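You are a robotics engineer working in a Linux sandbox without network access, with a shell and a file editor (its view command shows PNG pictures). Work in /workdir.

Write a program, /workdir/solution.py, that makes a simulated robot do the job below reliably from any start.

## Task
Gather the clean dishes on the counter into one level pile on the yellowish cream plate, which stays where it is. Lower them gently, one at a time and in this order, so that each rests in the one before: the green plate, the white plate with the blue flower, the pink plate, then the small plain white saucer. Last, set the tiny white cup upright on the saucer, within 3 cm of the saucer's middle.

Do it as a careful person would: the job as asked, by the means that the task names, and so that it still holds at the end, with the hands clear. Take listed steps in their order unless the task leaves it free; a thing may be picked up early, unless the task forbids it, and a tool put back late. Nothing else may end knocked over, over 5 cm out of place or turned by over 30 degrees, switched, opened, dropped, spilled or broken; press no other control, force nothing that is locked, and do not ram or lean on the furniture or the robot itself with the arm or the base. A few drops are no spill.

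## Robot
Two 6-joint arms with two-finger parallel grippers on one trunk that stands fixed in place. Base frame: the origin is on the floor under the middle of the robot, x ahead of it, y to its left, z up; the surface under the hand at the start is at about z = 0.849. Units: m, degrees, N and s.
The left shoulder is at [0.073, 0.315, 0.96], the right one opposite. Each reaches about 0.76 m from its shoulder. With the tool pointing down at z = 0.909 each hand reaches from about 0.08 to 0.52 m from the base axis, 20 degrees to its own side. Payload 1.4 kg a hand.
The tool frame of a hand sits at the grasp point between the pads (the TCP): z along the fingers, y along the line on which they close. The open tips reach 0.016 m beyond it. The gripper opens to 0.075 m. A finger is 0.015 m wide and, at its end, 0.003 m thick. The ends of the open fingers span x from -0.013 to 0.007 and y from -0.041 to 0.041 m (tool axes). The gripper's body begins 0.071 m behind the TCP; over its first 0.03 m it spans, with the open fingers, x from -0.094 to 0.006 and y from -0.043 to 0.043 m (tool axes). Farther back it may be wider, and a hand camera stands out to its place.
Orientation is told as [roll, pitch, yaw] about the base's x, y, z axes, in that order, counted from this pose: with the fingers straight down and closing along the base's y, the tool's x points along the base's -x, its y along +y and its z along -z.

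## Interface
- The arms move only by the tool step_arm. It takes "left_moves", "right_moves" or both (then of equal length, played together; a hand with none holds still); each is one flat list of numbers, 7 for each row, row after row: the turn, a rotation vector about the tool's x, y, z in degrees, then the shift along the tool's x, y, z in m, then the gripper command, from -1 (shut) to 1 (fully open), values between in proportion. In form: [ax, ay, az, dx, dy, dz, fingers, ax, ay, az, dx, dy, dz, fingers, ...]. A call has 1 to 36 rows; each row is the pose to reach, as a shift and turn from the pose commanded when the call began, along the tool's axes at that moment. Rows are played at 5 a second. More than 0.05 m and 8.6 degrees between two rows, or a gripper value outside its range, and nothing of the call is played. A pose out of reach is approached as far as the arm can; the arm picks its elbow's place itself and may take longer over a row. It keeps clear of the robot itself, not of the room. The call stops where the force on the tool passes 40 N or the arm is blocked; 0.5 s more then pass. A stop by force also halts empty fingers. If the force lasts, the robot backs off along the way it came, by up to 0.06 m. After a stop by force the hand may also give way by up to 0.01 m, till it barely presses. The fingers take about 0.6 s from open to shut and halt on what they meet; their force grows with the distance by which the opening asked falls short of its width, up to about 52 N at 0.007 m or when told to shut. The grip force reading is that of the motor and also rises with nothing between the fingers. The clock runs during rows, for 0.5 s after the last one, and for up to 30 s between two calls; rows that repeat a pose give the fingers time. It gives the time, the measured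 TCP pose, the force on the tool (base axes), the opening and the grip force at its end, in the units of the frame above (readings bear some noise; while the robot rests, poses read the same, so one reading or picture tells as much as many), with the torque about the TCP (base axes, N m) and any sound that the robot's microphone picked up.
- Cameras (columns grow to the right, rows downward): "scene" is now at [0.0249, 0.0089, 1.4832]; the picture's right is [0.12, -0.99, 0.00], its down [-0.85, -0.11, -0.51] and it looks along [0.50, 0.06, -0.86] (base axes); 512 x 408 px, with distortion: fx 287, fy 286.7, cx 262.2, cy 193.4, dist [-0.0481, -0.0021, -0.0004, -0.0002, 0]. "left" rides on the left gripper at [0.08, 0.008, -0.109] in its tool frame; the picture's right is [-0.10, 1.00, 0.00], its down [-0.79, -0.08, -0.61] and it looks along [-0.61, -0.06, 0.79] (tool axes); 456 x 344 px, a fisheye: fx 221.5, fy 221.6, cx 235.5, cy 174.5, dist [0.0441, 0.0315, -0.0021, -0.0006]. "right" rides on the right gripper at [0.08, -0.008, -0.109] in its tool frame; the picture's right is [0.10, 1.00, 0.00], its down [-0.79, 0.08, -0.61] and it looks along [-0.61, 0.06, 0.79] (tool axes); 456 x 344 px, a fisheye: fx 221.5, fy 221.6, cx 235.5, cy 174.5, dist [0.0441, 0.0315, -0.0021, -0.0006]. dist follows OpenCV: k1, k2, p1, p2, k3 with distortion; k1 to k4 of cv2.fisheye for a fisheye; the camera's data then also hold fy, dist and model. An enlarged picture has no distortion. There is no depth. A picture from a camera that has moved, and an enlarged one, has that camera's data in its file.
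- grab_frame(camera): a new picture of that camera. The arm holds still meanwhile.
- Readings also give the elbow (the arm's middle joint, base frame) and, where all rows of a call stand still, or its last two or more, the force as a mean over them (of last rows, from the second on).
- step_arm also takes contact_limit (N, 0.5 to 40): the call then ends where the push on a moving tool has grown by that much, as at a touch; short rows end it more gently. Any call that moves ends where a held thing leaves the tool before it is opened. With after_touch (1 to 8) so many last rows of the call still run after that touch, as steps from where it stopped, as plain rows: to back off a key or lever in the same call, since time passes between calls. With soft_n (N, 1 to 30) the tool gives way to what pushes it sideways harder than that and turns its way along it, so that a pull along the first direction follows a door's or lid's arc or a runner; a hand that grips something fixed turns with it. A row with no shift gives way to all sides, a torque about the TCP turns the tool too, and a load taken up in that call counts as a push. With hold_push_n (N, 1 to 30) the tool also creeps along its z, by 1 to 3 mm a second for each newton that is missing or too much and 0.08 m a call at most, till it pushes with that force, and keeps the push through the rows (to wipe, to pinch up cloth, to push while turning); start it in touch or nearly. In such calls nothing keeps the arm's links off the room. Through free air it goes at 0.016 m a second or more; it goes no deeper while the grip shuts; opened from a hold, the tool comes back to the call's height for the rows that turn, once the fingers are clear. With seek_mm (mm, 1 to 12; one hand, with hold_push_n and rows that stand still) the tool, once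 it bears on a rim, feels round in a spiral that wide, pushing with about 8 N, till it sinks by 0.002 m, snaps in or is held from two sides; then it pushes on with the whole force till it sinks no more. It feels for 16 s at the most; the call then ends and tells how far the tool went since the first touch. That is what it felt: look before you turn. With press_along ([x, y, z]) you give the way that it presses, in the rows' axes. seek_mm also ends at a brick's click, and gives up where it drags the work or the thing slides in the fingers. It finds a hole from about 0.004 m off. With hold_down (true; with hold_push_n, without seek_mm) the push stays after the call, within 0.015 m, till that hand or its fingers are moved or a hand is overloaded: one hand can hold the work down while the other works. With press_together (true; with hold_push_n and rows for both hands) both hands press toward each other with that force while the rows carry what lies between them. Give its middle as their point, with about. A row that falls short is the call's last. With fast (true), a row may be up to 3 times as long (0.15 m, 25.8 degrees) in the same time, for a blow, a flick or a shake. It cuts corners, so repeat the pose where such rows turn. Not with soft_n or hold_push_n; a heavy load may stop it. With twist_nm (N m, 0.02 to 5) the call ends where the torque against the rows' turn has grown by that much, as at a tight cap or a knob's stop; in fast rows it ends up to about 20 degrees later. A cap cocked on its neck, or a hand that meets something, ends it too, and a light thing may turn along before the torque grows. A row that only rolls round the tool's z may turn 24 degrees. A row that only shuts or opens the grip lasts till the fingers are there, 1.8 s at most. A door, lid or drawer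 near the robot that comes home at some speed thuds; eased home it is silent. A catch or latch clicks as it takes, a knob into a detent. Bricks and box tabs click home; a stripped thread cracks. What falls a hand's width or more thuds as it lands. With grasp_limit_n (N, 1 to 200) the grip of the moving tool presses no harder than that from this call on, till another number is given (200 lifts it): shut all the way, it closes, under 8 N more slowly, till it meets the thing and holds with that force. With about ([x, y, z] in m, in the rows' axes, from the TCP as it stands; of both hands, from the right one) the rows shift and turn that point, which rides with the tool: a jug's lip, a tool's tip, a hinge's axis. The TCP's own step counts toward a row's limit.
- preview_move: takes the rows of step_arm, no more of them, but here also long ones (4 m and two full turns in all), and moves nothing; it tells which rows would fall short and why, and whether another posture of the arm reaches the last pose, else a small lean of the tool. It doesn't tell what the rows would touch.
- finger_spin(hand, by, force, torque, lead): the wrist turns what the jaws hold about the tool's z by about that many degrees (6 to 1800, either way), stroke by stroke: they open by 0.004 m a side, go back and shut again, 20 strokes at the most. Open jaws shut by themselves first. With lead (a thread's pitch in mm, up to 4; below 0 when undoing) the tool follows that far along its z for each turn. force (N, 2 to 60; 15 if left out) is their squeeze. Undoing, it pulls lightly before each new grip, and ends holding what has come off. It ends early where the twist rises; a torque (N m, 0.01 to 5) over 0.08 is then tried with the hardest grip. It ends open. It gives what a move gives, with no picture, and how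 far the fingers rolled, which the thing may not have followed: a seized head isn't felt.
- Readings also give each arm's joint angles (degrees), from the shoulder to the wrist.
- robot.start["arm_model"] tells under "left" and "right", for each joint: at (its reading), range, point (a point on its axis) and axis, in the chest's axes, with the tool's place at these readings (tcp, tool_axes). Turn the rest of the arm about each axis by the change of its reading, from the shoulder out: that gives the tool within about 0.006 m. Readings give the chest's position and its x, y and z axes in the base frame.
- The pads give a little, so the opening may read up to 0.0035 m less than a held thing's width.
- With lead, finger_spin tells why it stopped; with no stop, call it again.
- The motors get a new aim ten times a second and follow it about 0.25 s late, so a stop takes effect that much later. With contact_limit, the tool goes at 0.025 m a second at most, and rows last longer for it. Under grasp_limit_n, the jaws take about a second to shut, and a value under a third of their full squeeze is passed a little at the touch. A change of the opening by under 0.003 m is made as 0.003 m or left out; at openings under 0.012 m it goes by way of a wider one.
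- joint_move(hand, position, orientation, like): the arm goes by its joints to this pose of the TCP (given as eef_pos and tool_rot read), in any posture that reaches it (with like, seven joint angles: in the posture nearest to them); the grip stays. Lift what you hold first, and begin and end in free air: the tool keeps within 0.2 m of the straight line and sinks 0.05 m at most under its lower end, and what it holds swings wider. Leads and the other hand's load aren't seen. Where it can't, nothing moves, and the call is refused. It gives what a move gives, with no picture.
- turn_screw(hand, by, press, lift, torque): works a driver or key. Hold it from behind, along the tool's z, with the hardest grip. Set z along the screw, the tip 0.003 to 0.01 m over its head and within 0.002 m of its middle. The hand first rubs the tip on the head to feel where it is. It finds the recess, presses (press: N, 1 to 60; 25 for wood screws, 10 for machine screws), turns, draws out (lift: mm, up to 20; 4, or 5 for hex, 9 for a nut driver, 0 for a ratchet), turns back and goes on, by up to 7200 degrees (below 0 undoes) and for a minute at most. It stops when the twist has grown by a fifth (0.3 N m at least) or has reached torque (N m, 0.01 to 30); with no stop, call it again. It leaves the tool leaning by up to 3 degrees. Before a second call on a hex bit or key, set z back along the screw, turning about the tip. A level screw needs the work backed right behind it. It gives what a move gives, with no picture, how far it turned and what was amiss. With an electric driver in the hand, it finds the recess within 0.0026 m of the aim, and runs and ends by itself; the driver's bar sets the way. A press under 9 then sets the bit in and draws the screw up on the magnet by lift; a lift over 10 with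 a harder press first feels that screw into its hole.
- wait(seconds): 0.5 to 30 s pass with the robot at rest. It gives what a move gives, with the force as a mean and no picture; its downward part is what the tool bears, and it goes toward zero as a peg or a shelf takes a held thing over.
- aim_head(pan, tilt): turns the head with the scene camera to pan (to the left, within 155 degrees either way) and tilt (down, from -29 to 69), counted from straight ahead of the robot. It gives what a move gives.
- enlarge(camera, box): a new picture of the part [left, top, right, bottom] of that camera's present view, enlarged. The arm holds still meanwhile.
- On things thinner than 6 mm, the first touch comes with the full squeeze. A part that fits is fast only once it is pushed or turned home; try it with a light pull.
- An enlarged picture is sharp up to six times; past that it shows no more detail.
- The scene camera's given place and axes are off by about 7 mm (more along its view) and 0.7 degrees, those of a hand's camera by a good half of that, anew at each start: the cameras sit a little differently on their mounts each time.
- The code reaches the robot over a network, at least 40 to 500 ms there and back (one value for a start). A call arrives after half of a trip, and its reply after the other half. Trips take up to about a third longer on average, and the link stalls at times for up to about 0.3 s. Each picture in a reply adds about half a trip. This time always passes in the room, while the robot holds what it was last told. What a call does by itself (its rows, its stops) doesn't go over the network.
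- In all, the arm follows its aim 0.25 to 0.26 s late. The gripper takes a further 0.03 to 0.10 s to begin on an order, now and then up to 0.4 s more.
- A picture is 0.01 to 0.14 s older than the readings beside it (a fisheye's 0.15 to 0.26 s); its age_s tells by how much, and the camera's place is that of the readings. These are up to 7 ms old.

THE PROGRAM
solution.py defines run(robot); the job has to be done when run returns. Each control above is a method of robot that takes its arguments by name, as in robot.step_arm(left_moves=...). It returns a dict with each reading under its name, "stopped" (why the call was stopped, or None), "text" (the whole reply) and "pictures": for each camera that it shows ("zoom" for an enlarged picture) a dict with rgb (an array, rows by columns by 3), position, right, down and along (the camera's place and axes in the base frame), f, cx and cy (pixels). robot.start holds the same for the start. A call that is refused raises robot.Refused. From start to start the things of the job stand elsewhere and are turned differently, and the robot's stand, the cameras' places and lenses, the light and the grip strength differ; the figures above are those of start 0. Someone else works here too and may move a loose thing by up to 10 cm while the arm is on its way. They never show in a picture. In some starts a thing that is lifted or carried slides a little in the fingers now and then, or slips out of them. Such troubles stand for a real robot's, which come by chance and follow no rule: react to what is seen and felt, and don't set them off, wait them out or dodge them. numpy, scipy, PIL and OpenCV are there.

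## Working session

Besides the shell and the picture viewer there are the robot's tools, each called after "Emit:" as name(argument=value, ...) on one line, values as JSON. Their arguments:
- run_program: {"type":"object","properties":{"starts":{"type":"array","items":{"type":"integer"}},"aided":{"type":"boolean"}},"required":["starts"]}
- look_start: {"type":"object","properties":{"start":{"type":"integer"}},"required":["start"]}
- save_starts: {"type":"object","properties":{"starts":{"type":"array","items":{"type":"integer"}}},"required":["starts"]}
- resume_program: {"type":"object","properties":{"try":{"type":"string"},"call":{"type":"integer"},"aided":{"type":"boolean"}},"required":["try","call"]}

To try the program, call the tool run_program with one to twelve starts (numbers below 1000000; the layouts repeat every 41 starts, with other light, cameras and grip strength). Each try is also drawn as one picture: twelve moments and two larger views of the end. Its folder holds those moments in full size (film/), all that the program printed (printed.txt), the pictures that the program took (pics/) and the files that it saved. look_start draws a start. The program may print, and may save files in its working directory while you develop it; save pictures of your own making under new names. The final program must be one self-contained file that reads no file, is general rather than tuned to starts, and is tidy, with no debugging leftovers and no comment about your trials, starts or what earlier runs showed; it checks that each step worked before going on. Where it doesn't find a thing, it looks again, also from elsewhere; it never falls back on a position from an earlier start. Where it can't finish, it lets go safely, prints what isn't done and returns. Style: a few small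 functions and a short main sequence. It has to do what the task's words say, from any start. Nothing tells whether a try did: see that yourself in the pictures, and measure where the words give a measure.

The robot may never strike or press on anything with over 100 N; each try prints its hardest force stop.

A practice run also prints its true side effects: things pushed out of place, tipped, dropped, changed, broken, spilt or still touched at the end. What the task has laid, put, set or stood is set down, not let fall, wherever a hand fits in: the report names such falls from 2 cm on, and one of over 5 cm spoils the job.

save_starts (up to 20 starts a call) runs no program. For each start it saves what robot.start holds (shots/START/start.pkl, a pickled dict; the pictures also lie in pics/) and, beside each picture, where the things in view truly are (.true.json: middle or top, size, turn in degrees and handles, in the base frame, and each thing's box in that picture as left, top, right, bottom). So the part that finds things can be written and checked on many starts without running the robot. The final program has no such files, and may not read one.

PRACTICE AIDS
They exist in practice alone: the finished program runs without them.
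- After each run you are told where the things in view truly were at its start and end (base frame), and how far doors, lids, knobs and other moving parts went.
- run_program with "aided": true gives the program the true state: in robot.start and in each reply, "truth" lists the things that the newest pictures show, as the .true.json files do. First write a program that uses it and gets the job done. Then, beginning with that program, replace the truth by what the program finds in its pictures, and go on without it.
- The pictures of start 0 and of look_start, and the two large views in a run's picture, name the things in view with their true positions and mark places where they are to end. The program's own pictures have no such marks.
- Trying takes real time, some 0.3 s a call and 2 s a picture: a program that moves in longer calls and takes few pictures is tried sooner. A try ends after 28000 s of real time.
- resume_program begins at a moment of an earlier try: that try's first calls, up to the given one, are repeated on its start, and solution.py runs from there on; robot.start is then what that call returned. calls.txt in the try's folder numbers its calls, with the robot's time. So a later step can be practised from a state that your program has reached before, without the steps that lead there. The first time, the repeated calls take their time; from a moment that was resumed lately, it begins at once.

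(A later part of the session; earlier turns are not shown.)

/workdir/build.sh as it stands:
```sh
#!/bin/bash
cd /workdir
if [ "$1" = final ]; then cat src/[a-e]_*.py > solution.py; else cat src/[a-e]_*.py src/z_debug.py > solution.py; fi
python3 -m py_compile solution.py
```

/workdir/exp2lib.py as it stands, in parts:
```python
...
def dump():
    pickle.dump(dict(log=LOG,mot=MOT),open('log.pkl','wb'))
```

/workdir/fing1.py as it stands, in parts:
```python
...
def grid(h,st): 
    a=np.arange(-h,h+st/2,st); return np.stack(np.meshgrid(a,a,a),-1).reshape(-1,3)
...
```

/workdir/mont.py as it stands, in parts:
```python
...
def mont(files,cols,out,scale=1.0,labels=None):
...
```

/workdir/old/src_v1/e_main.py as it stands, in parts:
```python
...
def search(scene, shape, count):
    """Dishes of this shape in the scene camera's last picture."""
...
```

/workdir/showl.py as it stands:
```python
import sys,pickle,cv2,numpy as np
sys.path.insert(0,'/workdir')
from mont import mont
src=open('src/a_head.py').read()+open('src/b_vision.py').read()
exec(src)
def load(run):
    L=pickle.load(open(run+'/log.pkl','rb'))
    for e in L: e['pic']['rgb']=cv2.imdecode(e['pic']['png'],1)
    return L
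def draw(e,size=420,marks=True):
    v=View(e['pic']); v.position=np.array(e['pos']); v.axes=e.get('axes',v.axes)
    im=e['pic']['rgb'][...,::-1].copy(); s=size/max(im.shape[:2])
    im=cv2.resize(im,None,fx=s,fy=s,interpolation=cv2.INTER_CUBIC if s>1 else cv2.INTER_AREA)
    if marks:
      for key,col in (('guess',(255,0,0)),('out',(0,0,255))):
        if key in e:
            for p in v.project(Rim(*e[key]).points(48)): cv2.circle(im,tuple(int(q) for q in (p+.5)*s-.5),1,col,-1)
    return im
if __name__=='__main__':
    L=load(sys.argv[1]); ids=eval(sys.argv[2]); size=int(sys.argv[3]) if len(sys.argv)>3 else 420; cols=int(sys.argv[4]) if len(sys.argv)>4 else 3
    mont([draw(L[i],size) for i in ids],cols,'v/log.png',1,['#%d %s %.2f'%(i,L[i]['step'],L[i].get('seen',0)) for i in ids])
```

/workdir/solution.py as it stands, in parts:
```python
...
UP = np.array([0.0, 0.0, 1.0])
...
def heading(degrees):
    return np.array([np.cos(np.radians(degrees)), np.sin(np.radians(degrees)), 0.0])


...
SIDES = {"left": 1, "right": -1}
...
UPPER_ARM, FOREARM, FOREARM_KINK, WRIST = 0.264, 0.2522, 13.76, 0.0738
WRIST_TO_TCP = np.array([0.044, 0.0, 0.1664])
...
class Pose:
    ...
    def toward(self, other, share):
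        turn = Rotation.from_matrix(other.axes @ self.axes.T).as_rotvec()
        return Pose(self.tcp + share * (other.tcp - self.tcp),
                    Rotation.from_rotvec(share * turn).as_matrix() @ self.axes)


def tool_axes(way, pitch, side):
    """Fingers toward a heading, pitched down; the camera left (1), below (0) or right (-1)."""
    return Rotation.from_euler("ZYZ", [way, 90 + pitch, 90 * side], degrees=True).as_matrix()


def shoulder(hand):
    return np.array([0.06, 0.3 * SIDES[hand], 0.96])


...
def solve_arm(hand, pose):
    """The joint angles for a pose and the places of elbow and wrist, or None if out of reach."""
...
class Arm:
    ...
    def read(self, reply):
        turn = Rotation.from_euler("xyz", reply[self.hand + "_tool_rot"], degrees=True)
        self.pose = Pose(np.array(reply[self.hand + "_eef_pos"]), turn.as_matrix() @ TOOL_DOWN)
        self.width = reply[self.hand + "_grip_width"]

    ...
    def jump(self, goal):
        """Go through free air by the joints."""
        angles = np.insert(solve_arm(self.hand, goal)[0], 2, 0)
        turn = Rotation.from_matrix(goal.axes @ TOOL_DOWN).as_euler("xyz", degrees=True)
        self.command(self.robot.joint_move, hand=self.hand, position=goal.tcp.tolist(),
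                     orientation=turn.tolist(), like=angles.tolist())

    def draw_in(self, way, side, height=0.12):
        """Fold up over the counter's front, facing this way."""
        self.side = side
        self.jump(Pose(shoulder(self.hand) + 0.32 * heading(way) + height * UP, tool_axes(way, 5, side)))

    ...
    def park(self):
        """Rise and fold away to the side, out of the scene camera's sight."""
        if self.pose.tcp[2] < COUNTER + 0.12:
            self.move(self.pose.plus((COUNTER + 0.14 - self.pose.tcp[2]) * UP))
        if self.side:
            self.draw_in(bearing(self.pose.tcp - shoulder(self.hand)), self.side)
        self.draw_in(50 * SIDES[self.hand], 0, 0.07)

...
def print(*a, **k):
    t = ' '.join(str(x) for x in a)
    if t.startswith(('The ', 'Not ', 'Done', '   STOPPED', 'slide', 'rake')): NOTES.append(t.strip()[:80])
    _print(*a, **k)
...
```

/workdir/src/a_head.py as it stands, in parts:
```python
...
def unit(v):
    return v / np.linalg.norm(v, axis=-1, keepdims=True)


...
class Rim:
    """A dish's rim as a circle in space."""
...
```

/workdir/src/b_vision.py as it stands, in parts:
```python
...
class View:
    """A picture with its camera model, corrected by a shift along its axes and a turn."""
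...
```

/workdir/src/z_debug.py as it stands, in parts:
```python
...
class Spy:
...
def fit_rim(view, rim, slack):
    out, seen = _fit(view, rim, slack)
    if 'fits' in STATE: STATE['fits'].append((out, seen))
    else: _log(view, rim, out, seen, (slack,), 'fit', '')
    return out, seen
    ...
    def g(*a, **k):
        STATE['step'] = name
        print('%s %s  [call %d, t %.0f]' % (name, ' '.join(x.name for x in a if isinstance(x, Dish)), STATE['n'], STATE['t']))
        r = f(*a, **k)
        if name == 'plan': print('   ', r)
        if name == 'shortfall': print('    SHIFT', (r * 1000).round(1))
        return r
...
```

View /workdir/v/log.png

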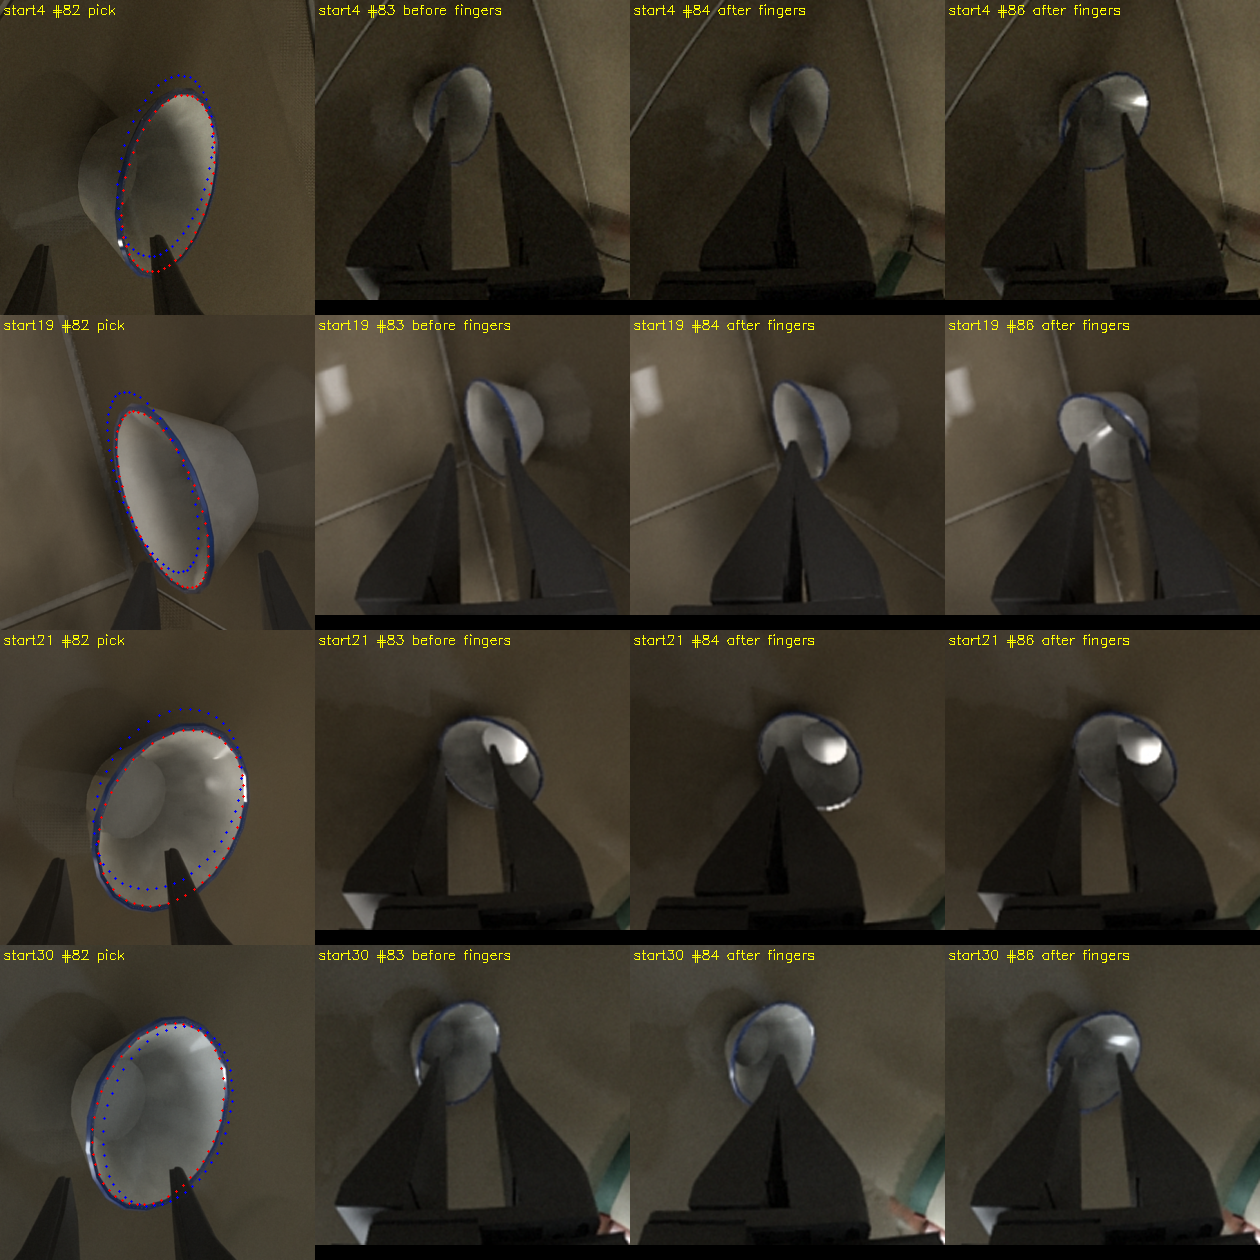

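```bash
cd /workdir && cat exp.sh; head -c 900 runs/011_start4/calls.txt; cat > src/x_fric.py <<'EOF'

import pickle
def forward(hand, angles):
    m = -SIDES[hand]
    pan, lift, elbow, wrist, bend, roll = angles
    R0 = Rotation.from_euler("Z", m * pan, degrees=True).as_matrix()
    def link(a, L): a = np.radians(a); return L * np.array([np.sin(a), 0, np.cos(a)])
    lean = lift + elbow + wrist
    p = np.array([0.02, 0, 0]) + link(lift, UPPER_ARM) + link(lift + elbow - FOREARM_KINK, FOREARM) + link(lean, WRIST)
    axes = R0 @ Rotation.from_euler("YXZ", [lean, m * (bend - 90), m * roll], degrees=True).as_matrix()
    return Pose(shoulder(hand) + R0 @ p + axes @ WRIST_TO_TCP, axes)

def run(robot):
    out = []
    arms = {h: Arm(robot, h) for h in SIDES}
    for a in arms.values(): a.park()
    for hand, dist, pitch in (('left', 0.70, 33), ('left', 0.42, 30), ('right', 0.70, 33)):
        a = arms[hand]; way = -10 * SIDES[hand]
        goal = Pose(shoulder(hand) + dist * heading(way) + 0.04 * UP, tool_axes(way, pitch, 1))
        a.draw_in(way, 1); a.jump(goal)
        q0 = solve_arm(hand, goal)[0]
        print(np.round(forward(hand, q0).tcp - goal.tcp, 5))
        r = robot.wait(seconds=0.5)
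        cmd = goal
        rec = [(q0, np.delete(r[hand + '_joint angles'], 2), solve_arm(hand, a.pose)[0], r[hand + '_wrist_force'])]
        for d in [-.5, -1, -1.5, -2, -2.5, -3, -2.5, -2, -1.5, -1, -.5, 0, .5, 1, .5, 0, -.5, -1, -1.5, -2, -3, 1, -3, 1, 1, 1, -1, -1]:
            p = forward(hand, q0 + d)
            rows = []
            for s in (0.34, 0.67, 1, 1):
                x = cmd.toward(p, s)
                rows += [*Rotation.from_matrix(cmd.axes.T @ x.axes).as_rotvec(degrees=True), *cmd.axes.T @ (x.tcp - cmd.tcp), 0]
            r = robot.step_arm(**{hand + '_moves': [float(v) for v in rows]}); a.read(r); cmd = p
            rec.append((q0 + d, np.delete(r[hand + '_joint angles'], 2), solve_arm(hand, a.pose)[0], r[hand + '_wrist_force']))
        out.append((hand, dist, rec))
        a.park()
    pickle.dump(out, open('fric.pkl', 'wb'))
EOF
cat src/[a-d]_*.py src/x_fric.py > solution.py && python3 -m py_compile solution.py
```

```text
#!/bin/bash
cd /workdir; cat src/[a-e]_*.py src/z_debug.py src/x_exp.py > solution.py; echo "EXP = $1" >> solution.py; python3 -m py_compile solution.py
1 1.9 s step_arm
2 4.0 s joint_move
3 4.3 s grab_frame
4 7.8 s step_arm
5 9.5 s joint_move
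6 9.8 s grab_frame
7 11.2 s grab_frame
8 11.9 s enlarge
9 12.4 s enlarge
10 13.0 s enlarge
11 13.6 s enlarge
12 14.2 s enlarge
13 14.9 s enlarge
14 15.5 s grab_frame
15 16.0 s enlarge
16 16.6 s grab_frame
17 17.1 s enlarge
18 17.7 s grab_frame
19 18.2 s enlarge
20 18.8 s grab_frame
21 19.3 s enlarge
22 19.9 s grab_frame
23 20.4 s enlarge
24 21.0 s grab_frame
25 21.6 s enlarge
26 22.7 s enlarge
27 24.4 s joint_move
28 25.9 s joint_move
29 27.5 s step_arm
30 27.9 s grab_frame
31 28.5 s enlarge
32 31.0 s step_arm
33 32.3 s step_arm
34 33.5 s step_arm
35 33.9 s grab_frame
36 35.3 s step_arm
37 36.5 s step_arm
38 39.2 s step_arm
39 40.5 s step_arm
40 40.8 s grab_frame
41 42.8 s step_arm
42 43.2 s grab_frame
43 46.0 s step_arm
44 47.5 s step_arm
45 50.9 s step_arm
46 52.2 s step_arm
47 52.5 s enlarge
48 
```

Emit:
run_program(starts=[4,19,30,10], aided=true)

```text
start 4: the program ran to its end; ended at 176 s after 103 calls; force stops 0; side effects: none; picture: runs/012_start4/film.png
truly, at the start (base frame, m): melamine plate middle [0.422, 0.431, 0.861], turned 100.0 degrees; melamine plate middle [0.422, 0.146, 0.861], turned 41.0 degrees; melamine plate middle [0.428, -0.113, 0.861], turned -87.0 degrees; melamine plate middle [0.46, -0.33, 0.861], turned 0.0 degrees; lime saucer middle [0.689, 0.339, 0.861], turned -75.0 degrees; custard cup middle [0.766, 0.091, 0.861], turned 87.0 degrees; hot water pot switch middle [0.605, -0.542, 0.879], turned to -10.0 degrees (shut -10.0, open 10.0)
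truly, at the end (base frame, m): melamine plate middle [0.422, 0.431, 0.861], turned 100.0 degrees; melamine plate middle [0.422, 0.146, 0.861], turned 41.0 degrees; melamine plate middle [0.428, -0.113, 0.861], turned -87.0 degrees; melamine plate middle [0.46, -0.33, 0.861], turned 0.0 degrees; lime saucer middle [0.689, 0.339, 0.861], turned -75.0 degrees; custard cup middle [0.766, 0.091, 0.861], turned 87.0 degrees; water jug middle [0.461, -0.764, 0.934], turned 140.0 degrees; hot water pot switch middle [0.605, -0.542, 0.879], turned to -10.0 degrees (shut -10.0, open 10.0)
truly, parts that move: hot water pot switch turns from -10 (shut) to 10 (open) degrees: -10 at the start, -10 to -10 on the way, -10 at the end; hot water pot lid turns from 0 (shut) to 80 (open) degrees: -0 at the start, -0 to -0 on the way, -0 at the end
[ 0. -0.  0.]
[-0.  0.  0.]
[ 0.  0. -0.]

start 19: the program ran to its end; ended at 162 s after 103 calls; force stops 0; side effects: none; picture: runs/012_start19/film.png
truly, at the start (base frame, m): melamine plate middle [0.431, 0.412, 0.861], turned 111.0 degrees; melamine plate middle [0.414, 0.166, 0.861], turned -5.0 degrees; melamine plate middle [0.421, -0.093, 0.861], turned 0.0 degrees; melamine plate middle [0.512, -0.338, 0.861], turned 173.0 degrees; lime saucer middle [0.697, 0.331, 0.861], turned 89.0 degrees; custard cup middle [0.797, 0.095, 0.861], turned 80.0 degrees; hot water pot switch middle [0.605, -0.542, 0.879], turned to -10.0 degrees (shut -10.0, open 10.0); hot water pot middle [0.68, -0.56, 0.974], turned -90.0 degrees
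truly, at the end (base frame, m): melamine plate middle [0.431, 0.412, 0.861], turned 111.0 degrees; melamine plate middle [0.414, 0.166, 0.861], turned -5.0 degrees; melamine plate middle [0.421, -0.093, 0.861], turned 0.0 degrees; melamine plate middle [0.512, -0.338, 0.861], turned 173.0 degrees; lime saucer middle [0.697, 0.331, 0.861], turned 89.0 degrees; custard cup middle [0.797, 0.095, 0.861], turned 80.0 degrees; water jug middle [0.461, -0.764, 0.934], turned 140.0 degrees; hot water pot switch middle [0.605, -0.542, 0.879], turned to -10.0 degrees (shut -10.0, open 10.0)
truly, parts that move: hot water pot switch turns from -10 (shut) to 10 (open) degrees: -10 at the start, -10 to -10 on the way, -10 at the end; hot water pot lid turns from 0 (shut) to 80 (open) degrees: -0 at the start, -0 to -0 on the way, -0 at the end; hot water pump plate slides from 0 (shut) to 22 (open) mm: -0 at the start, -0 to -0 on the way, -0 at the end
[ 0. -0.  0.]
[-0.  0.  0.]
[ 0.  0. -0.]

start 30: the program ran to its end; ended at 145 s after 103 calls; force stops 0; side effects: none; picture: runs/012_start30/film.png
truly, at the start (base frame, m): melamine plate middle [0.543, 0.371, 0.861], turned 87.0 degrees; melamine plate middle [0.515, 0.143, 0.861], turned -172.0 degrees; melamine plate middle [0.512, -0.109, 0.861], turned 2.0 degrees; melamine plate middle [0.521, -0.344, 0.861], turned 91.0 degrees; lime saucer middle [0.838, 0.251, 0.861], turned 158.0 degrees; custard cup middle [0.674, -0.003, 0.861], turned -158.0 degrees; hot water pot switch middle [0.705, -0.542, 0.879], turned to -10.0 degrees (shut -10.0, open 10.0)
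truly, at the end (base frame, m): melamine plate middle [0.543, 0.371, 0.861], turned 87.0 degrees; melamine plate middle [0.515, 0.143, 0.861], turned -172.0 degrees; melamine plate middle [0.512, -0.109, 0.861], turned 2.0 degrees; melamine plate middle [0.521, -0.344, 0.861], turned 91.0 degrees; lime saucer middle [0.838, 0.251, 0.861], turned 158.0 degrees; custard cup middle [0.674, -0.003, 0.861], turned -158.0 degrees; water jug middle [0.561, -0.764, 0.934], turned 140.0 degrees
truly, parts that move: hot water pot switch turns from -10 (shut) to 10 (open) degrees: -10 at the start, -10 to -10 on the way, -10 at the end; hot water pot lid turns from 0 (shut) to 80 (open) degrees: -0 at the start, -0 to -0 on the way, -0 at the end; hot water pump plate slides from 0 (shut) to 22 (open) mm: -0 at the start, -0 to -0 on the way, -0 at the end
[ 0. -0.  0.]
[-0.  0.  0.]
[ 0.  0. -0.]

start 10: the program ran to its end; ended at 171 s after 103 calls; force stops 0; side effects: none; picture: runs/012_start10/film.png
truly, at the start (base frame, m): melamine plate middle [0.408, 0.581, 0.861], turned -50.0 degrees; melamine plate middle [0.449, 0.284, 0.861], turned -172.0 degrees; melamine plate middle [0.513, -0.006, 0.861], turned -6.0 degrees; melamine plate middle [0.43, -0.257, 0.861], turned -179.0 degrees; lime saucer middle [0.692, 0.441, 0.861], turned 48.0 degrees; custard cup middle [0.786, 0.15, 0.861], turned 101.0 degrees; water jug middle [0.461, -0.664, 0.934], turned 140.0 degrees; hot water pot middle [0.68, -0.46, 0.974], turned -90.0 degrees
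truly, at the end (base frame, m): melamine plate middle [0.408, 0.581, 0.861], turned -50.0 degrees; melamine plate middle [0.449, 0.284, 0.861], turned -172.0 degrees; melamine plate middle [0.513, -0.006, 0.861], turned -6.0 degrees; melamine plate middle [0.43, -0.257, 0.861], turned -179.0 degrees; lime saucer middle [0.692, 0.441, 0.861], turned 48.0 degrees; custard cup middle [0.786, 0.15, 0.861], turned 101.0 degrees; water jug middle [0.461, -0.664, 0.934], turned 140.0 degrees; mango piece middle [0.444, -0.834, 0.865], turned -90.0 degrees; hot water pot switch middle [0.605, -0.442, 0.879], turned to -10.0 degrees (shut -10.0, open 10.0); mango piece middle [0.476, -0.834, 0.865], turned -76.0 degrees; mango dish middle [0.46, -0.85, 0.862], turned -90.0 degrees; mango piece middle [0.444, -0.866, 0.865], turned -83.0 degrees; mango piece middle [0.476, -0.866, 0.865], turned -69.0 degrees; hot water pot middle [0.68, -0.46, 0.974], turned -90.0 degrees
truly, parts that move: hot water pot lid turns from 0 (shut) to 80 (open) degrees: -0 at the start, -0 to -0 on the way, -0 at the end; hot water pump plate slides from 0 (shut) to 22 (open) mm: -0 at the start, -0 to -0 on the way, -0 at the end; hot water pot switch turns from -10 (shut) to 10 (open) degrees: -10 at the start, -10 to -10 on the way, -10 at the end
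[ 0. -0.  0.]
[-0.  0.  0.]
[ 0.  0. -0.]
```

```bash
cd /workdir && ./build.sh && cat > t_fric.py <<'EOF'
import pickle,numpy as np,glob
import matplotlib; matplotlib.use('Agg'); import matplotlib.pyplot as plt
fig,ax=plt.subplots(3,6,figsize=(16,8))
for r in sorted(glob.glob('runs/012_*')):
    for i,(hand,dist,rec) in enumerate(pickle.load(open(r+'/fric.pkl','rb'))):
        c,q,s,F=[np.array([x[k] for x in rec]) for k in range(4)]
        print(r[5:],hand,dist,'read-solve',(q-s).mean(0).round(1),(q-s).std(0).round(2),' band',((c-s)[[12,13,21,23]].mean(0)-(c-s)[[5,6,20,21]].mean(0)).round(2)*0+((c-s)[[13,14,22,24]].mean(0)-(c-s)[[5,6,21,23]].mean(0)).round(2),'after jump',(c-s)[0].round(2))
        for j in range(6): ax[i,j].plot(c[:21,j]-c[0,j],s[:21,j]-c[0,j],'.-',label=r[9:]); ax[i,j].set_title(f'{hand} {dist} j{j+1}'); ax[i,j].grid(True)
ax[0,0].legend(); plt.tight_layout(); plt.savefig('v/fric.png',dpi=80)
EOF
python3 t_fric.py
```

```text
Traceback (most recent call last):
  File "/workdir/t_fric.py", line 2, in <module>
    import matplotlib; matplotlib.use('Agg'); import matplotlib.pyplot as plt
    ^^^^^^^^^^^^^^^^^
ModuleNotFoundError: No module named 'matplotlib'
```

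View /workdir/v/fric.png

```text
The path /workdir/v/fric.png does not exist. Please provide a valid path.
```

```bash
cd /workdir && cat > t_fric.py <<'EOF'
import pickle,numpy as np,glob,cv2
np.set_printoptions(linewidth=200,suppress=True)
im=np.full((3*260,6*220,3),255,np.uint8)
cols=[(0,0,220),(0,150,0),(220,0,0),(0,150,200)]
for n,r in enumerate(sorted(glob.glob('runs/012_*'))):
    for i,(hand,dist,rec) in enumerate(pickle.load(open(r+'/fric.pkl','rb'))):
        c,q,s,F=[np.array([x[k] for x in rec]) for k in range(4)]
        e=c-s; up=e[[13,14,22,24]].mean(0); dn=e[[5,6,21,23]].mean(0)
        print(r[9:],hand[0],dist,'r-s',(q-s).mean(0).round(1),' half',((up-dn)/2).round(2),'mid',((up+dn)/2).round(2),'jump',e[0].round(2))
        for j in range(6):
            P=np.c_[c[:21,j]-c[0,j],s[:21,j]-c[0,j]]
            P=(np.array([220*j+150,260*i+90])+P*[45,-45]).astype(np.int32)
            cv2.polylines(im,[P],False,cols[n],1,cv2.LINE_AA)
            cv2.putText(im,f'{hand} {dist} j{j+1}',(220*j+5,260*i+15),0,.45,(0,0,0))
cv2.imwrite('v/fric.png',im)
EOF
python3 t_fric.py
```

```text
start10 l 0.7 r-s [ 0.  -0.   0.1 -0.   0.  -0. ]  half [ 0.16  0.94 -0.08  0.4   0.29  0.37] mid [ 0.02 -0.06 -0.17  0.01  0.08 -0.03] jump [-0.19  1.42 -1.1  -0.32 -0.1   0.17]
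start10 l 0.42 r-s [-0. -0.  0.  0.  0. -0.]  half [0.25 0.49 0.4  0.33 0.39 0.36] mid [ 0.01 -0.02 -0.06 -0.16  0.01 -0.03] jump [-0.3   0.47 -0.59 -0.03 -0.63  0.07]
start10 r 0.7 r-s [ 0.  -0.1  0.2 -0.1  0.  -0. ]  half [ 0.17  0.63 -0.55  0.55  0.21  0.24] mid [ 0.    0.12 -0.17  0.01  0.03 -0.02] jump [ 0.23  1.65 -2.2   2.84  0.31 -0.26]
start19 l 0.7 r-s [-0.  -0.1  0.1 -0.   0.  -0. ]  half [ 0.13  0.71 -0.93  0.64  0.27  0.15] mid [-0.03  0.62 -1.41  0.68 -0.   -0.02] jump [-0.24  1.46 -1.7   1.83 -0.35  0.29]
start19 l 0.42 r-s [-0. -0.  0.  0. -0. -0.]  half [0.25 0.51 0.34 0.28 0.35 0.31] mid [-0.06  0.04 -0.21  0.04 -0.03  0.01] jump [-0.33  0.51 -0.71  1.07 -0.46  0.13]
start19 r 0.7 r-s [-0.  -0.1  0.1 -0.   0.   0. ]  half [ 0.2   0.58 -0.15  0.35  0.14  0.27] mid [-0.06  0.34 -0.49  0.35 -0.02  0.09] jump [ 0.29 -0.6   0.72 -0.85  0.52 -0.07]
start30 l 0.7 r-s [-0.  -0.   0.1  0.   0.   0. ]  half [ 0.11  0.68 -0.01  0.13  0.27  0.26] mid [-0.    0.2  -0.37  0.24  0.08 -0.04] jump [-0.19  2.43 -3.    3.26 -0.33  0.17]
start30 l 0.42 r-s [ 0. -0.  0.  0.  0.  0.]  half [0.11 0.47 0.34 0.38 0.25 0.21] mid [ 0.04 -0.02  0.03 -0.2   0.09  0.04] jump [-0.24  0.67 -0.26  0.69 -0.13  0.35]
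start30 r 0.7 r-s [-0.  -0.1  0.2 -0.1 -0.  -0. ]  half [ 0.16  0.69 -0.48  0.58  0.27  0.24] mid [-0.01 -0.22  0.92 -0.35 -0.04  0.08] jump [ 0.19  1.25 -1.74  1.48  0.31 -0.13]
start4 l 0.7 r-s [ 0.  -0.1  0.2 -0.1 -0.   0. ]  half [ 0.16  0.44 -0.08  0.24  0.32  0.31] mid [-0.03 -0.24  0.29 -0.13  0.03  0.02] jump [-0.15  1.02 -1.85  1.42 -0.45  0.24]
start4 l 0.42 r-s [-0. -0.  0.  0. -0.  0.]  half [0.19 0.56 0.28 0.29 0.23 0.3 ] mid [-0.08  0.05 -0.17 -0.01 -0.09 -0.03] jump [-0.25  0.6  -0.69  0.68 -0.26 -0.04]
start4 r 0.7 r-s [-0.  -0.   0.1 -0.1 -0.   0. ]  half [0.19 0.29 0.25 0.06 0.26 0.36] mid [ 0.05 -0.02 -0.11 -0.01  0.1   0.14] jump [ 0.18 -0.24  0.57 -1.14  0.11 -0.21]
```

View /workdir/v/fric.png

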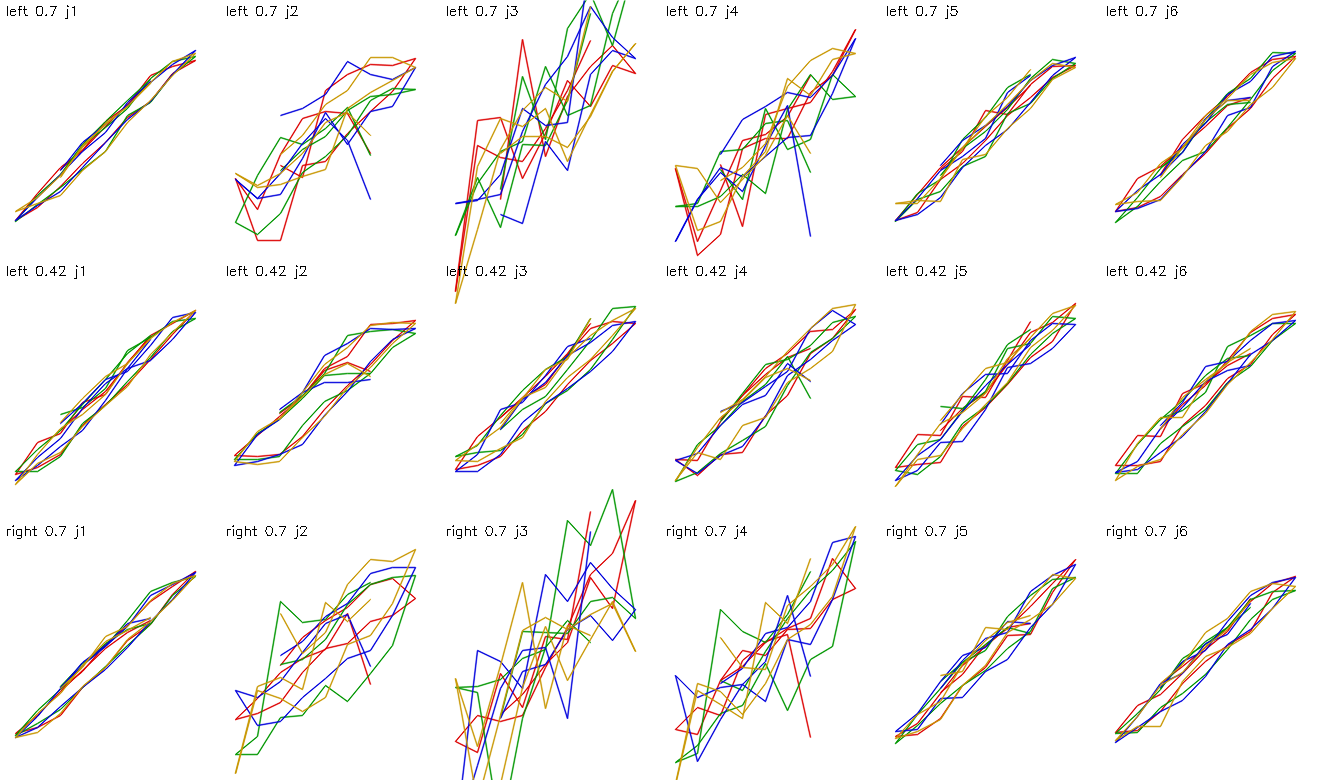

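```bash
cd /workdir
cat > t_s8.py <<'EOF'
exec(open('showl.py').read().split("if __name__")[0])
np.set_printoptions(precision=4,suppress=True)
L=load('runs/011_start8')
for i in (82,88,94):
    e=L[i]; v=View(e['pic']); v.position=np.array(e['pos']); v.axes=e['axes']; g=Rim(*e['guess'])
    r,seen=fit_rim(v,g,0.0049)
    print(i,seen,(r.centre-g.centre)*1000,np.degrees(r.normal[:2]),r.normal@unit(v.position-r.centre),g.normal@unit(v.position-g.centre))
    e['out']=(r.centre,r.normal,r.radius)
L2=load('runs/011_start20')
mont([draw(L[i],400) for i in (81,82,83,101,102)],3,'v/log.png',1,['81','82','83','101','102'])
EOF
python3 t_s8.py; grep -v '^ *$' runs/011_start20/printed.txt | cut -c1-170 | sed -n '20,110p' | grep -v " S at\|peek\|fingers\|shortfall\|SHIFT\|^The\|back_off" | head -40
```

```text
82 0.9791666666666666 [10.2592  2.6586  1.0985] [26.7518 -0.6077] -0.1960555562967596 0.21492502476513425
88 0.8333333333333334 [11.8084  1.5043  0.4062] [25.5336 -0.3853] -0.18441094001205827 0.20106295540700353
94 0.9583333333333334 [10.0136  2.1865  1.1829] [25.9726 -0.5488] -0.1882743444396439 0.20941334180570517
    ('left', Pinch(way=15, pitch=27, side=-1), Pinch(way=-25, pitch=23, side=-1))
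pick green plate  [call 26, t 8]
   #12 find r97 H at [463.7 529.9 853.5] n [1.4 4.3] d [  1.2   3.8 -18.7] seen 0.82 x1  T: mel 457 526 861 t0
      left at [336.9 497.5 870.4] err [0.5 0.8 1.2] pitch 29.5 w 0.0304 F [-2. -0. -2.]
   #13 find r97 H at [462.4 528.9 854.4] n [1.6 4.3] d [-1.3 -1.   0.9] seen 0.76 x1  T: mel 457 526 861 t0
      left at [336.  496.6 869.9] err [0.2 0.4 0.2] pitch 29.3 w 0.0304 F [-0.  1.  0.]
   STOPPED stopped in row 3 (left hand): the force on the tool passed its limit at 47 N (the readings are from after the stop); the commanded pose is now the measured one
plan green plate  [call 59, t 36]
    ('left', Pinch(way=15, pitch=27, side=-1), Pinch(way=-25, pitch=23, side=-1))
pick green plate  [call 60, t 36]
   #22 find r97 H at [463.9 530.5 853.1] n [1.4 4.3] d [  1.7   4.4 -19.1] seen 0.80 x1  T: mel 457 526 861 t0
      left at [337.6 498.3 868.7] err [ 1.   1.  -0.1] pitch 29.5 w 0.0301 F [-2. -0.  0.]
   #23 find r97 H at [460.9 529.3 854.9] n [1.7 4.3] d [-2.9 -1.3  1.7] seen 0.75 x1  T: mel 457 526 861 t0
      left at [335.2 496.3 869.9] err [ 0.1 -0.4  0.2] pitch 29.4 w 0.0301 F [ 1. -0. -0.]
   STOPPED stopped in row 3 (left hand): the force on the tool passed its limit at 45 N (the readings are from after the stop); the commanded pose is now the measured one
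plan green plate  [call 91, t 59]
    ('left', Pinch(way=15, pitch=27, side=-1), Pinch(way=-25, pitch=23, side=-1))
pick green plate  [call 92, t 59]
   #32 find r97 H at [463.8 529.9 853.1] n [1.4 4.3] d [  2.    3.8 -19.1] seen 0.80 x1  T: mel 456 526 861 t0
      left at [337.  497.1 867.9] err [ 0.5  0.4 -1. ] pitch 29.5 w 0.0301 F [-2. -0. -2.]
   #33 find r97 H at [471.9 532.3 851.6] n [1.1 3.8] d [ 8.2  2.4 -1.5] seen 0.74 x1  T: mel 456 526 861 t0
      left at [342.2 499.2 869.5] err [1.6 1.3 1.4] pitch 29.3 w 0.0301 F [-0.  2. -1.]
   STOPPED stopped in row 9 (left hand): the force on the tool passed its limit at 44 N (the readings are from after the stop); the commanded pose is now the measured one
plan green plate  [call 124, t 83]
    ('left', Pinch(way=15, pitch=27, side=-1), Pinch(way=-25, pitch=23, side=-1))
pick green plate  [call 125, t 83]
   #42 find r97 H at [464.3 529.6 853.7] n [1.4 4.2] d [  2.5   3.4 -18.3] seen 0.82 x1  T: mel 456 526 861 t0
      left at [337.6 496.7 867.9] err [ 0.6  0.4 -1.5] pitch 29.4 w 0.0301 F [-1. -1. -1.]
   #43 find r97 H at [462.9 529.5 854.1] n [1.5 4.3] d [-1.4 -0.1  0.4] seen 0.71 x1  T: mel 456 526 861 t0
      left at [337.  496.1 870.1] err [ 0.7 -0.2  0.6] pitch 29.6 w 0.0301 F [-1.  1. -2.]
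      left at [379.5 508.1 865.1] err [1.2 1.  2.8] pitch 28.7 w 0.0301 F [-5. -2.  4.]
carry   [call 140, t 99]
      left at [378.5 508.4 917.1] err [-0.7  0.9 -2. ] pitch 30.3 w 0.0029 F [ 0. -0. -4.]
      left at [402.9 259.4 919.6] err [ 0.7 -0.2  0.5] pitch 28.9 w 0.0026 F [-3.  1. -1.]
lower_dish green plate  [call 146, t 108]
      left at [413.1 263.5 910.5] err [ 1.5 -0.2  2.9] pitch 36.1 w 0.0026 F [-3. -0. -1.]
      left at [412.5 263.9 889.9] err [ 0.2 -0.1 -1.4] pitch 36.5 w 0.0026 F [1. 1. 0.]
      left at [410.4 264.2 883.3] err [-1.7 -0.1 -1.6] pitch 36.3 w 0.0026 F [-1. -2.  0.]
```

View /workdir/v/log.png

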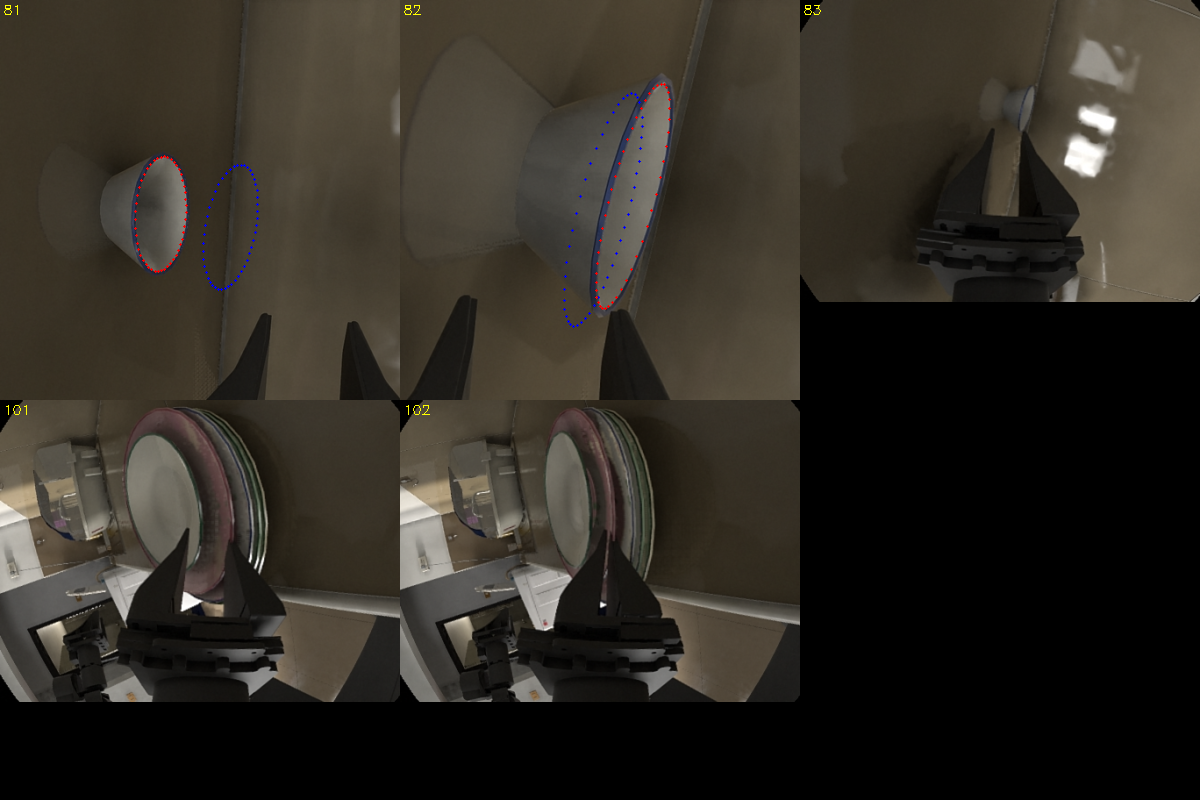

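```bash
cd /workdir && python3 - <<'EOF'
exec(open('showl.py').read().split("if __name__")[0])
L=load('runs/011_start20'); M=load('runs/010_start6')
mont([draw(L[i],456) for i in (13,14,34)]+[draw(M[i],456) for i in (13,14,24)],3,'v/log.png',1,['20#13','20#14','20#34','6#13','6#14','6#24'])
EOF
grep -A4 STOPPED runs/011_start20/printed.txt | cut -c1-150 | grep -v "^The\|back_off"
```

```text
   STOPPED stopped in row 3 (left hand): the force on the tool passed its limit at 47 N (the readings are from after the stop); the commanded pose is 
   #14 peek before fingers T: mel 457 526 861 t0
      fingers 0.018 -> 0.0182 at [359.  497.4 863.1] [call 42]
   #15 peek after fingers T: mel 457 526 861 t0
--
   STOPPED stopped in row 3 (left hand): the force on the tool passed its limit at 45 N (the readings are from after the stop); the commanded pose is 
   #24 peek before fingers T: mel 457 526 861 t0
      fingers 0.018 -> 0.0182 at [358.5 499.5 863.5] [call 74]
   #25 peek after fingers T: mel 457 526 861 t0
--
   STOPPED stopped in row 9 (left hand): the force on the tool passed its limit at 44 N (the readings are from after the stop); the commanded pose is 
   #34 peek before fingers T: mel 456 526 861 t0
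      fingers 0.018 -> 0.0182 at [357.9 500.8 863.1] [call 107]
   #35 peek after fingers T: mel 456 526 861 t0
--
SUMMARY STOPPED stopped in row 3 (left hand): the force on the tool passed its limit at  || The green plate: stopped in row 3 (left hand): the force o
```

View /workdir/v/log.png

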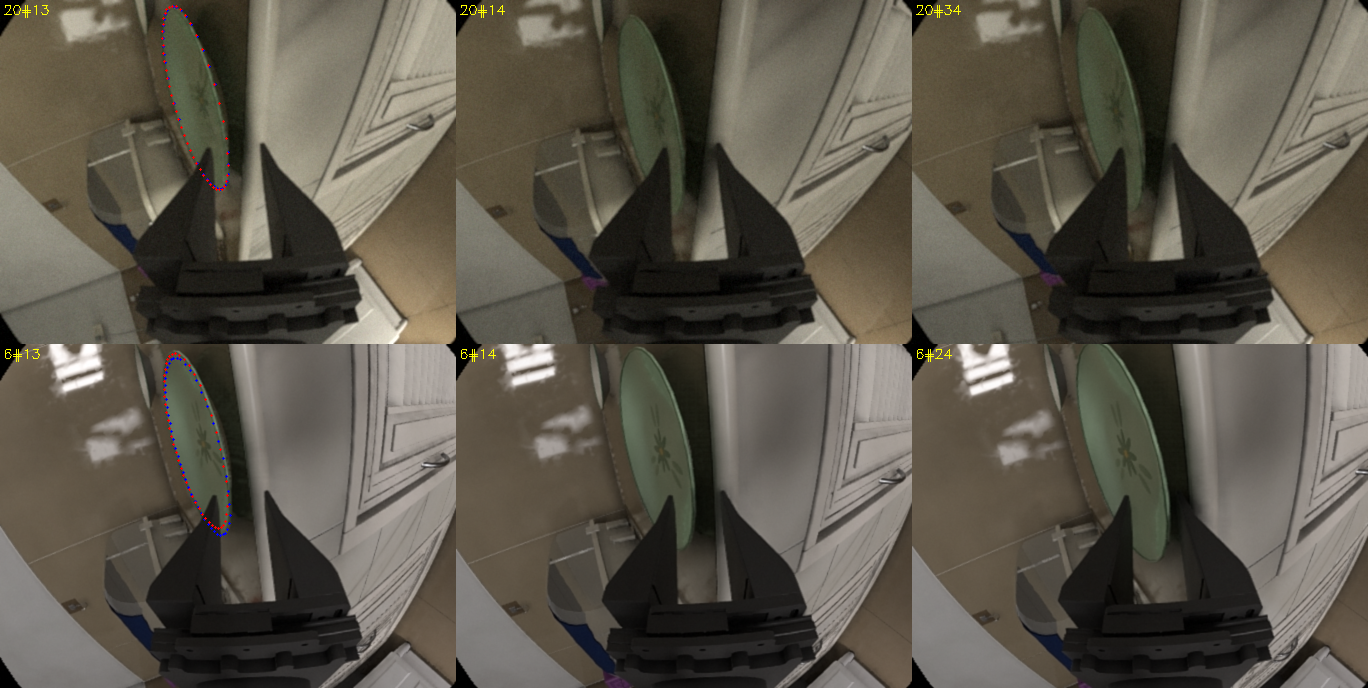

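```bash
cd /workdir && cat > t_tip.py <<'EOF'
import sys,re,glob
exec(open('showl.py').read().split("if __name__")[0])
np.set_printoptions(precision=1,suppress=True,linewidth=200)
def vec(s): return np.array([float(x) for x in s.split()])
R={}
for r in sorted(sum((glob.glob(f'runs/{p}*') for p in sys.argv[1:]),[])):
    L=open(r+'/printed.txt').read().split('\n'); st=None
    for i,l in enumerate(L):
        if l.startswith('pick '): st=l.split('  ')[0].split()[-1]
        elif st and ' pitch ' in l: last=l
        elif st and 'peek before' in l:
            e=vec(re.search(r'err \[(.*?)\]',last)[1]); F=re.search(r'F \[(.*?)\]',last)
            R.setdefault(st,[]).append((e[2],vec(F[1])[2] if F else np.nan)); st=None
for k,v in R.items():
    v=np.array(sorted(v)); print(k,'\n z',v[:,0],'\n F',v[:,1][np.isfinite(v[:,1])])
EOF
python3 t_tip.py 010 011
```

```text
plate 
 z [-2.7 -2.2 -1.6 -1.4 -1.2 -1.1 -1.1 -1.1 -0.9 -0.8 -0.7 -0.5 -0.5 -0.5 -0.4 -0.3 -0.2 -0.2 -0.1 -0.1  0.  -0.   0.1  0.2  0.2  0.2  0.2  0.2  0.2  0.2  0.2  0.2  0.3  0.3  0.4  0.4  0.5  0.6  0.6
  0.7  0.8  0.8  0.8  0.9  0.9  1.   1.   1.   1.   1.   1.2  1.3  1.3  1.3  1.4  1.4  1.7  1.8  1.8  1.9  2.   2.6  2.6  2.7  2.7  2.7  2.8  2.9  2.9  3.2  3.2  3.7  3.8  3.9  3.9  4.   4.1  4.4] 
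 F [ 0.  2.  1.  2.  2.  1.  2.  3.  1.  1.  2.  0. -0.  1.  2.  2.  1.  1.  2.  3.  2.  2.  4.  0.  1.  3.  4.  2.  1. -1.  4.  2.  2.  4.  2.  3.  1.  4.  8.]
saucer 
 z [-1.7 -1.1 -1.1 -0.7 -0.3 -0.3 -0.3 -0.1 -0.  -0.   0.2  0.3  0.3  0.7  0.9  1.1  1.5  1.5  2.   2.1  2.4  2.4  2.5  2.7  2.8  4.3  4.5] 
 F [ 1.  1.  2.  0.  1.  2.  1.  0.  3.  1.  1.  3. -1.  1.  2.  3.]
cup 
 z [-8.8 -6.9 -5.9 -2.9 -2.6 -2.1 -1.6 -1.6 -1.6 -1.3 -0.7 -0.6 -0.4 -0.4 -0.1  0.  -0.   0.3  0.7  0.9  1.   1.7  1.8  2.2  2.4  2.4  2.5  8.1  8.1  9.1 13.2 14.3 14.3 14.3 14.3 14.3 17.3 18.  49.
 62.7 81.3 81.3 90.7] 
 F [-2. -3. -1.  0.  1. -0. -0.  2. -1.  4.  1.  3. -0. -1.  1.  1. 12. 12. -1.  1. 11. 11. 11. 11. 11.  2.  2. -2. -3. -2. -2.  2.]
```

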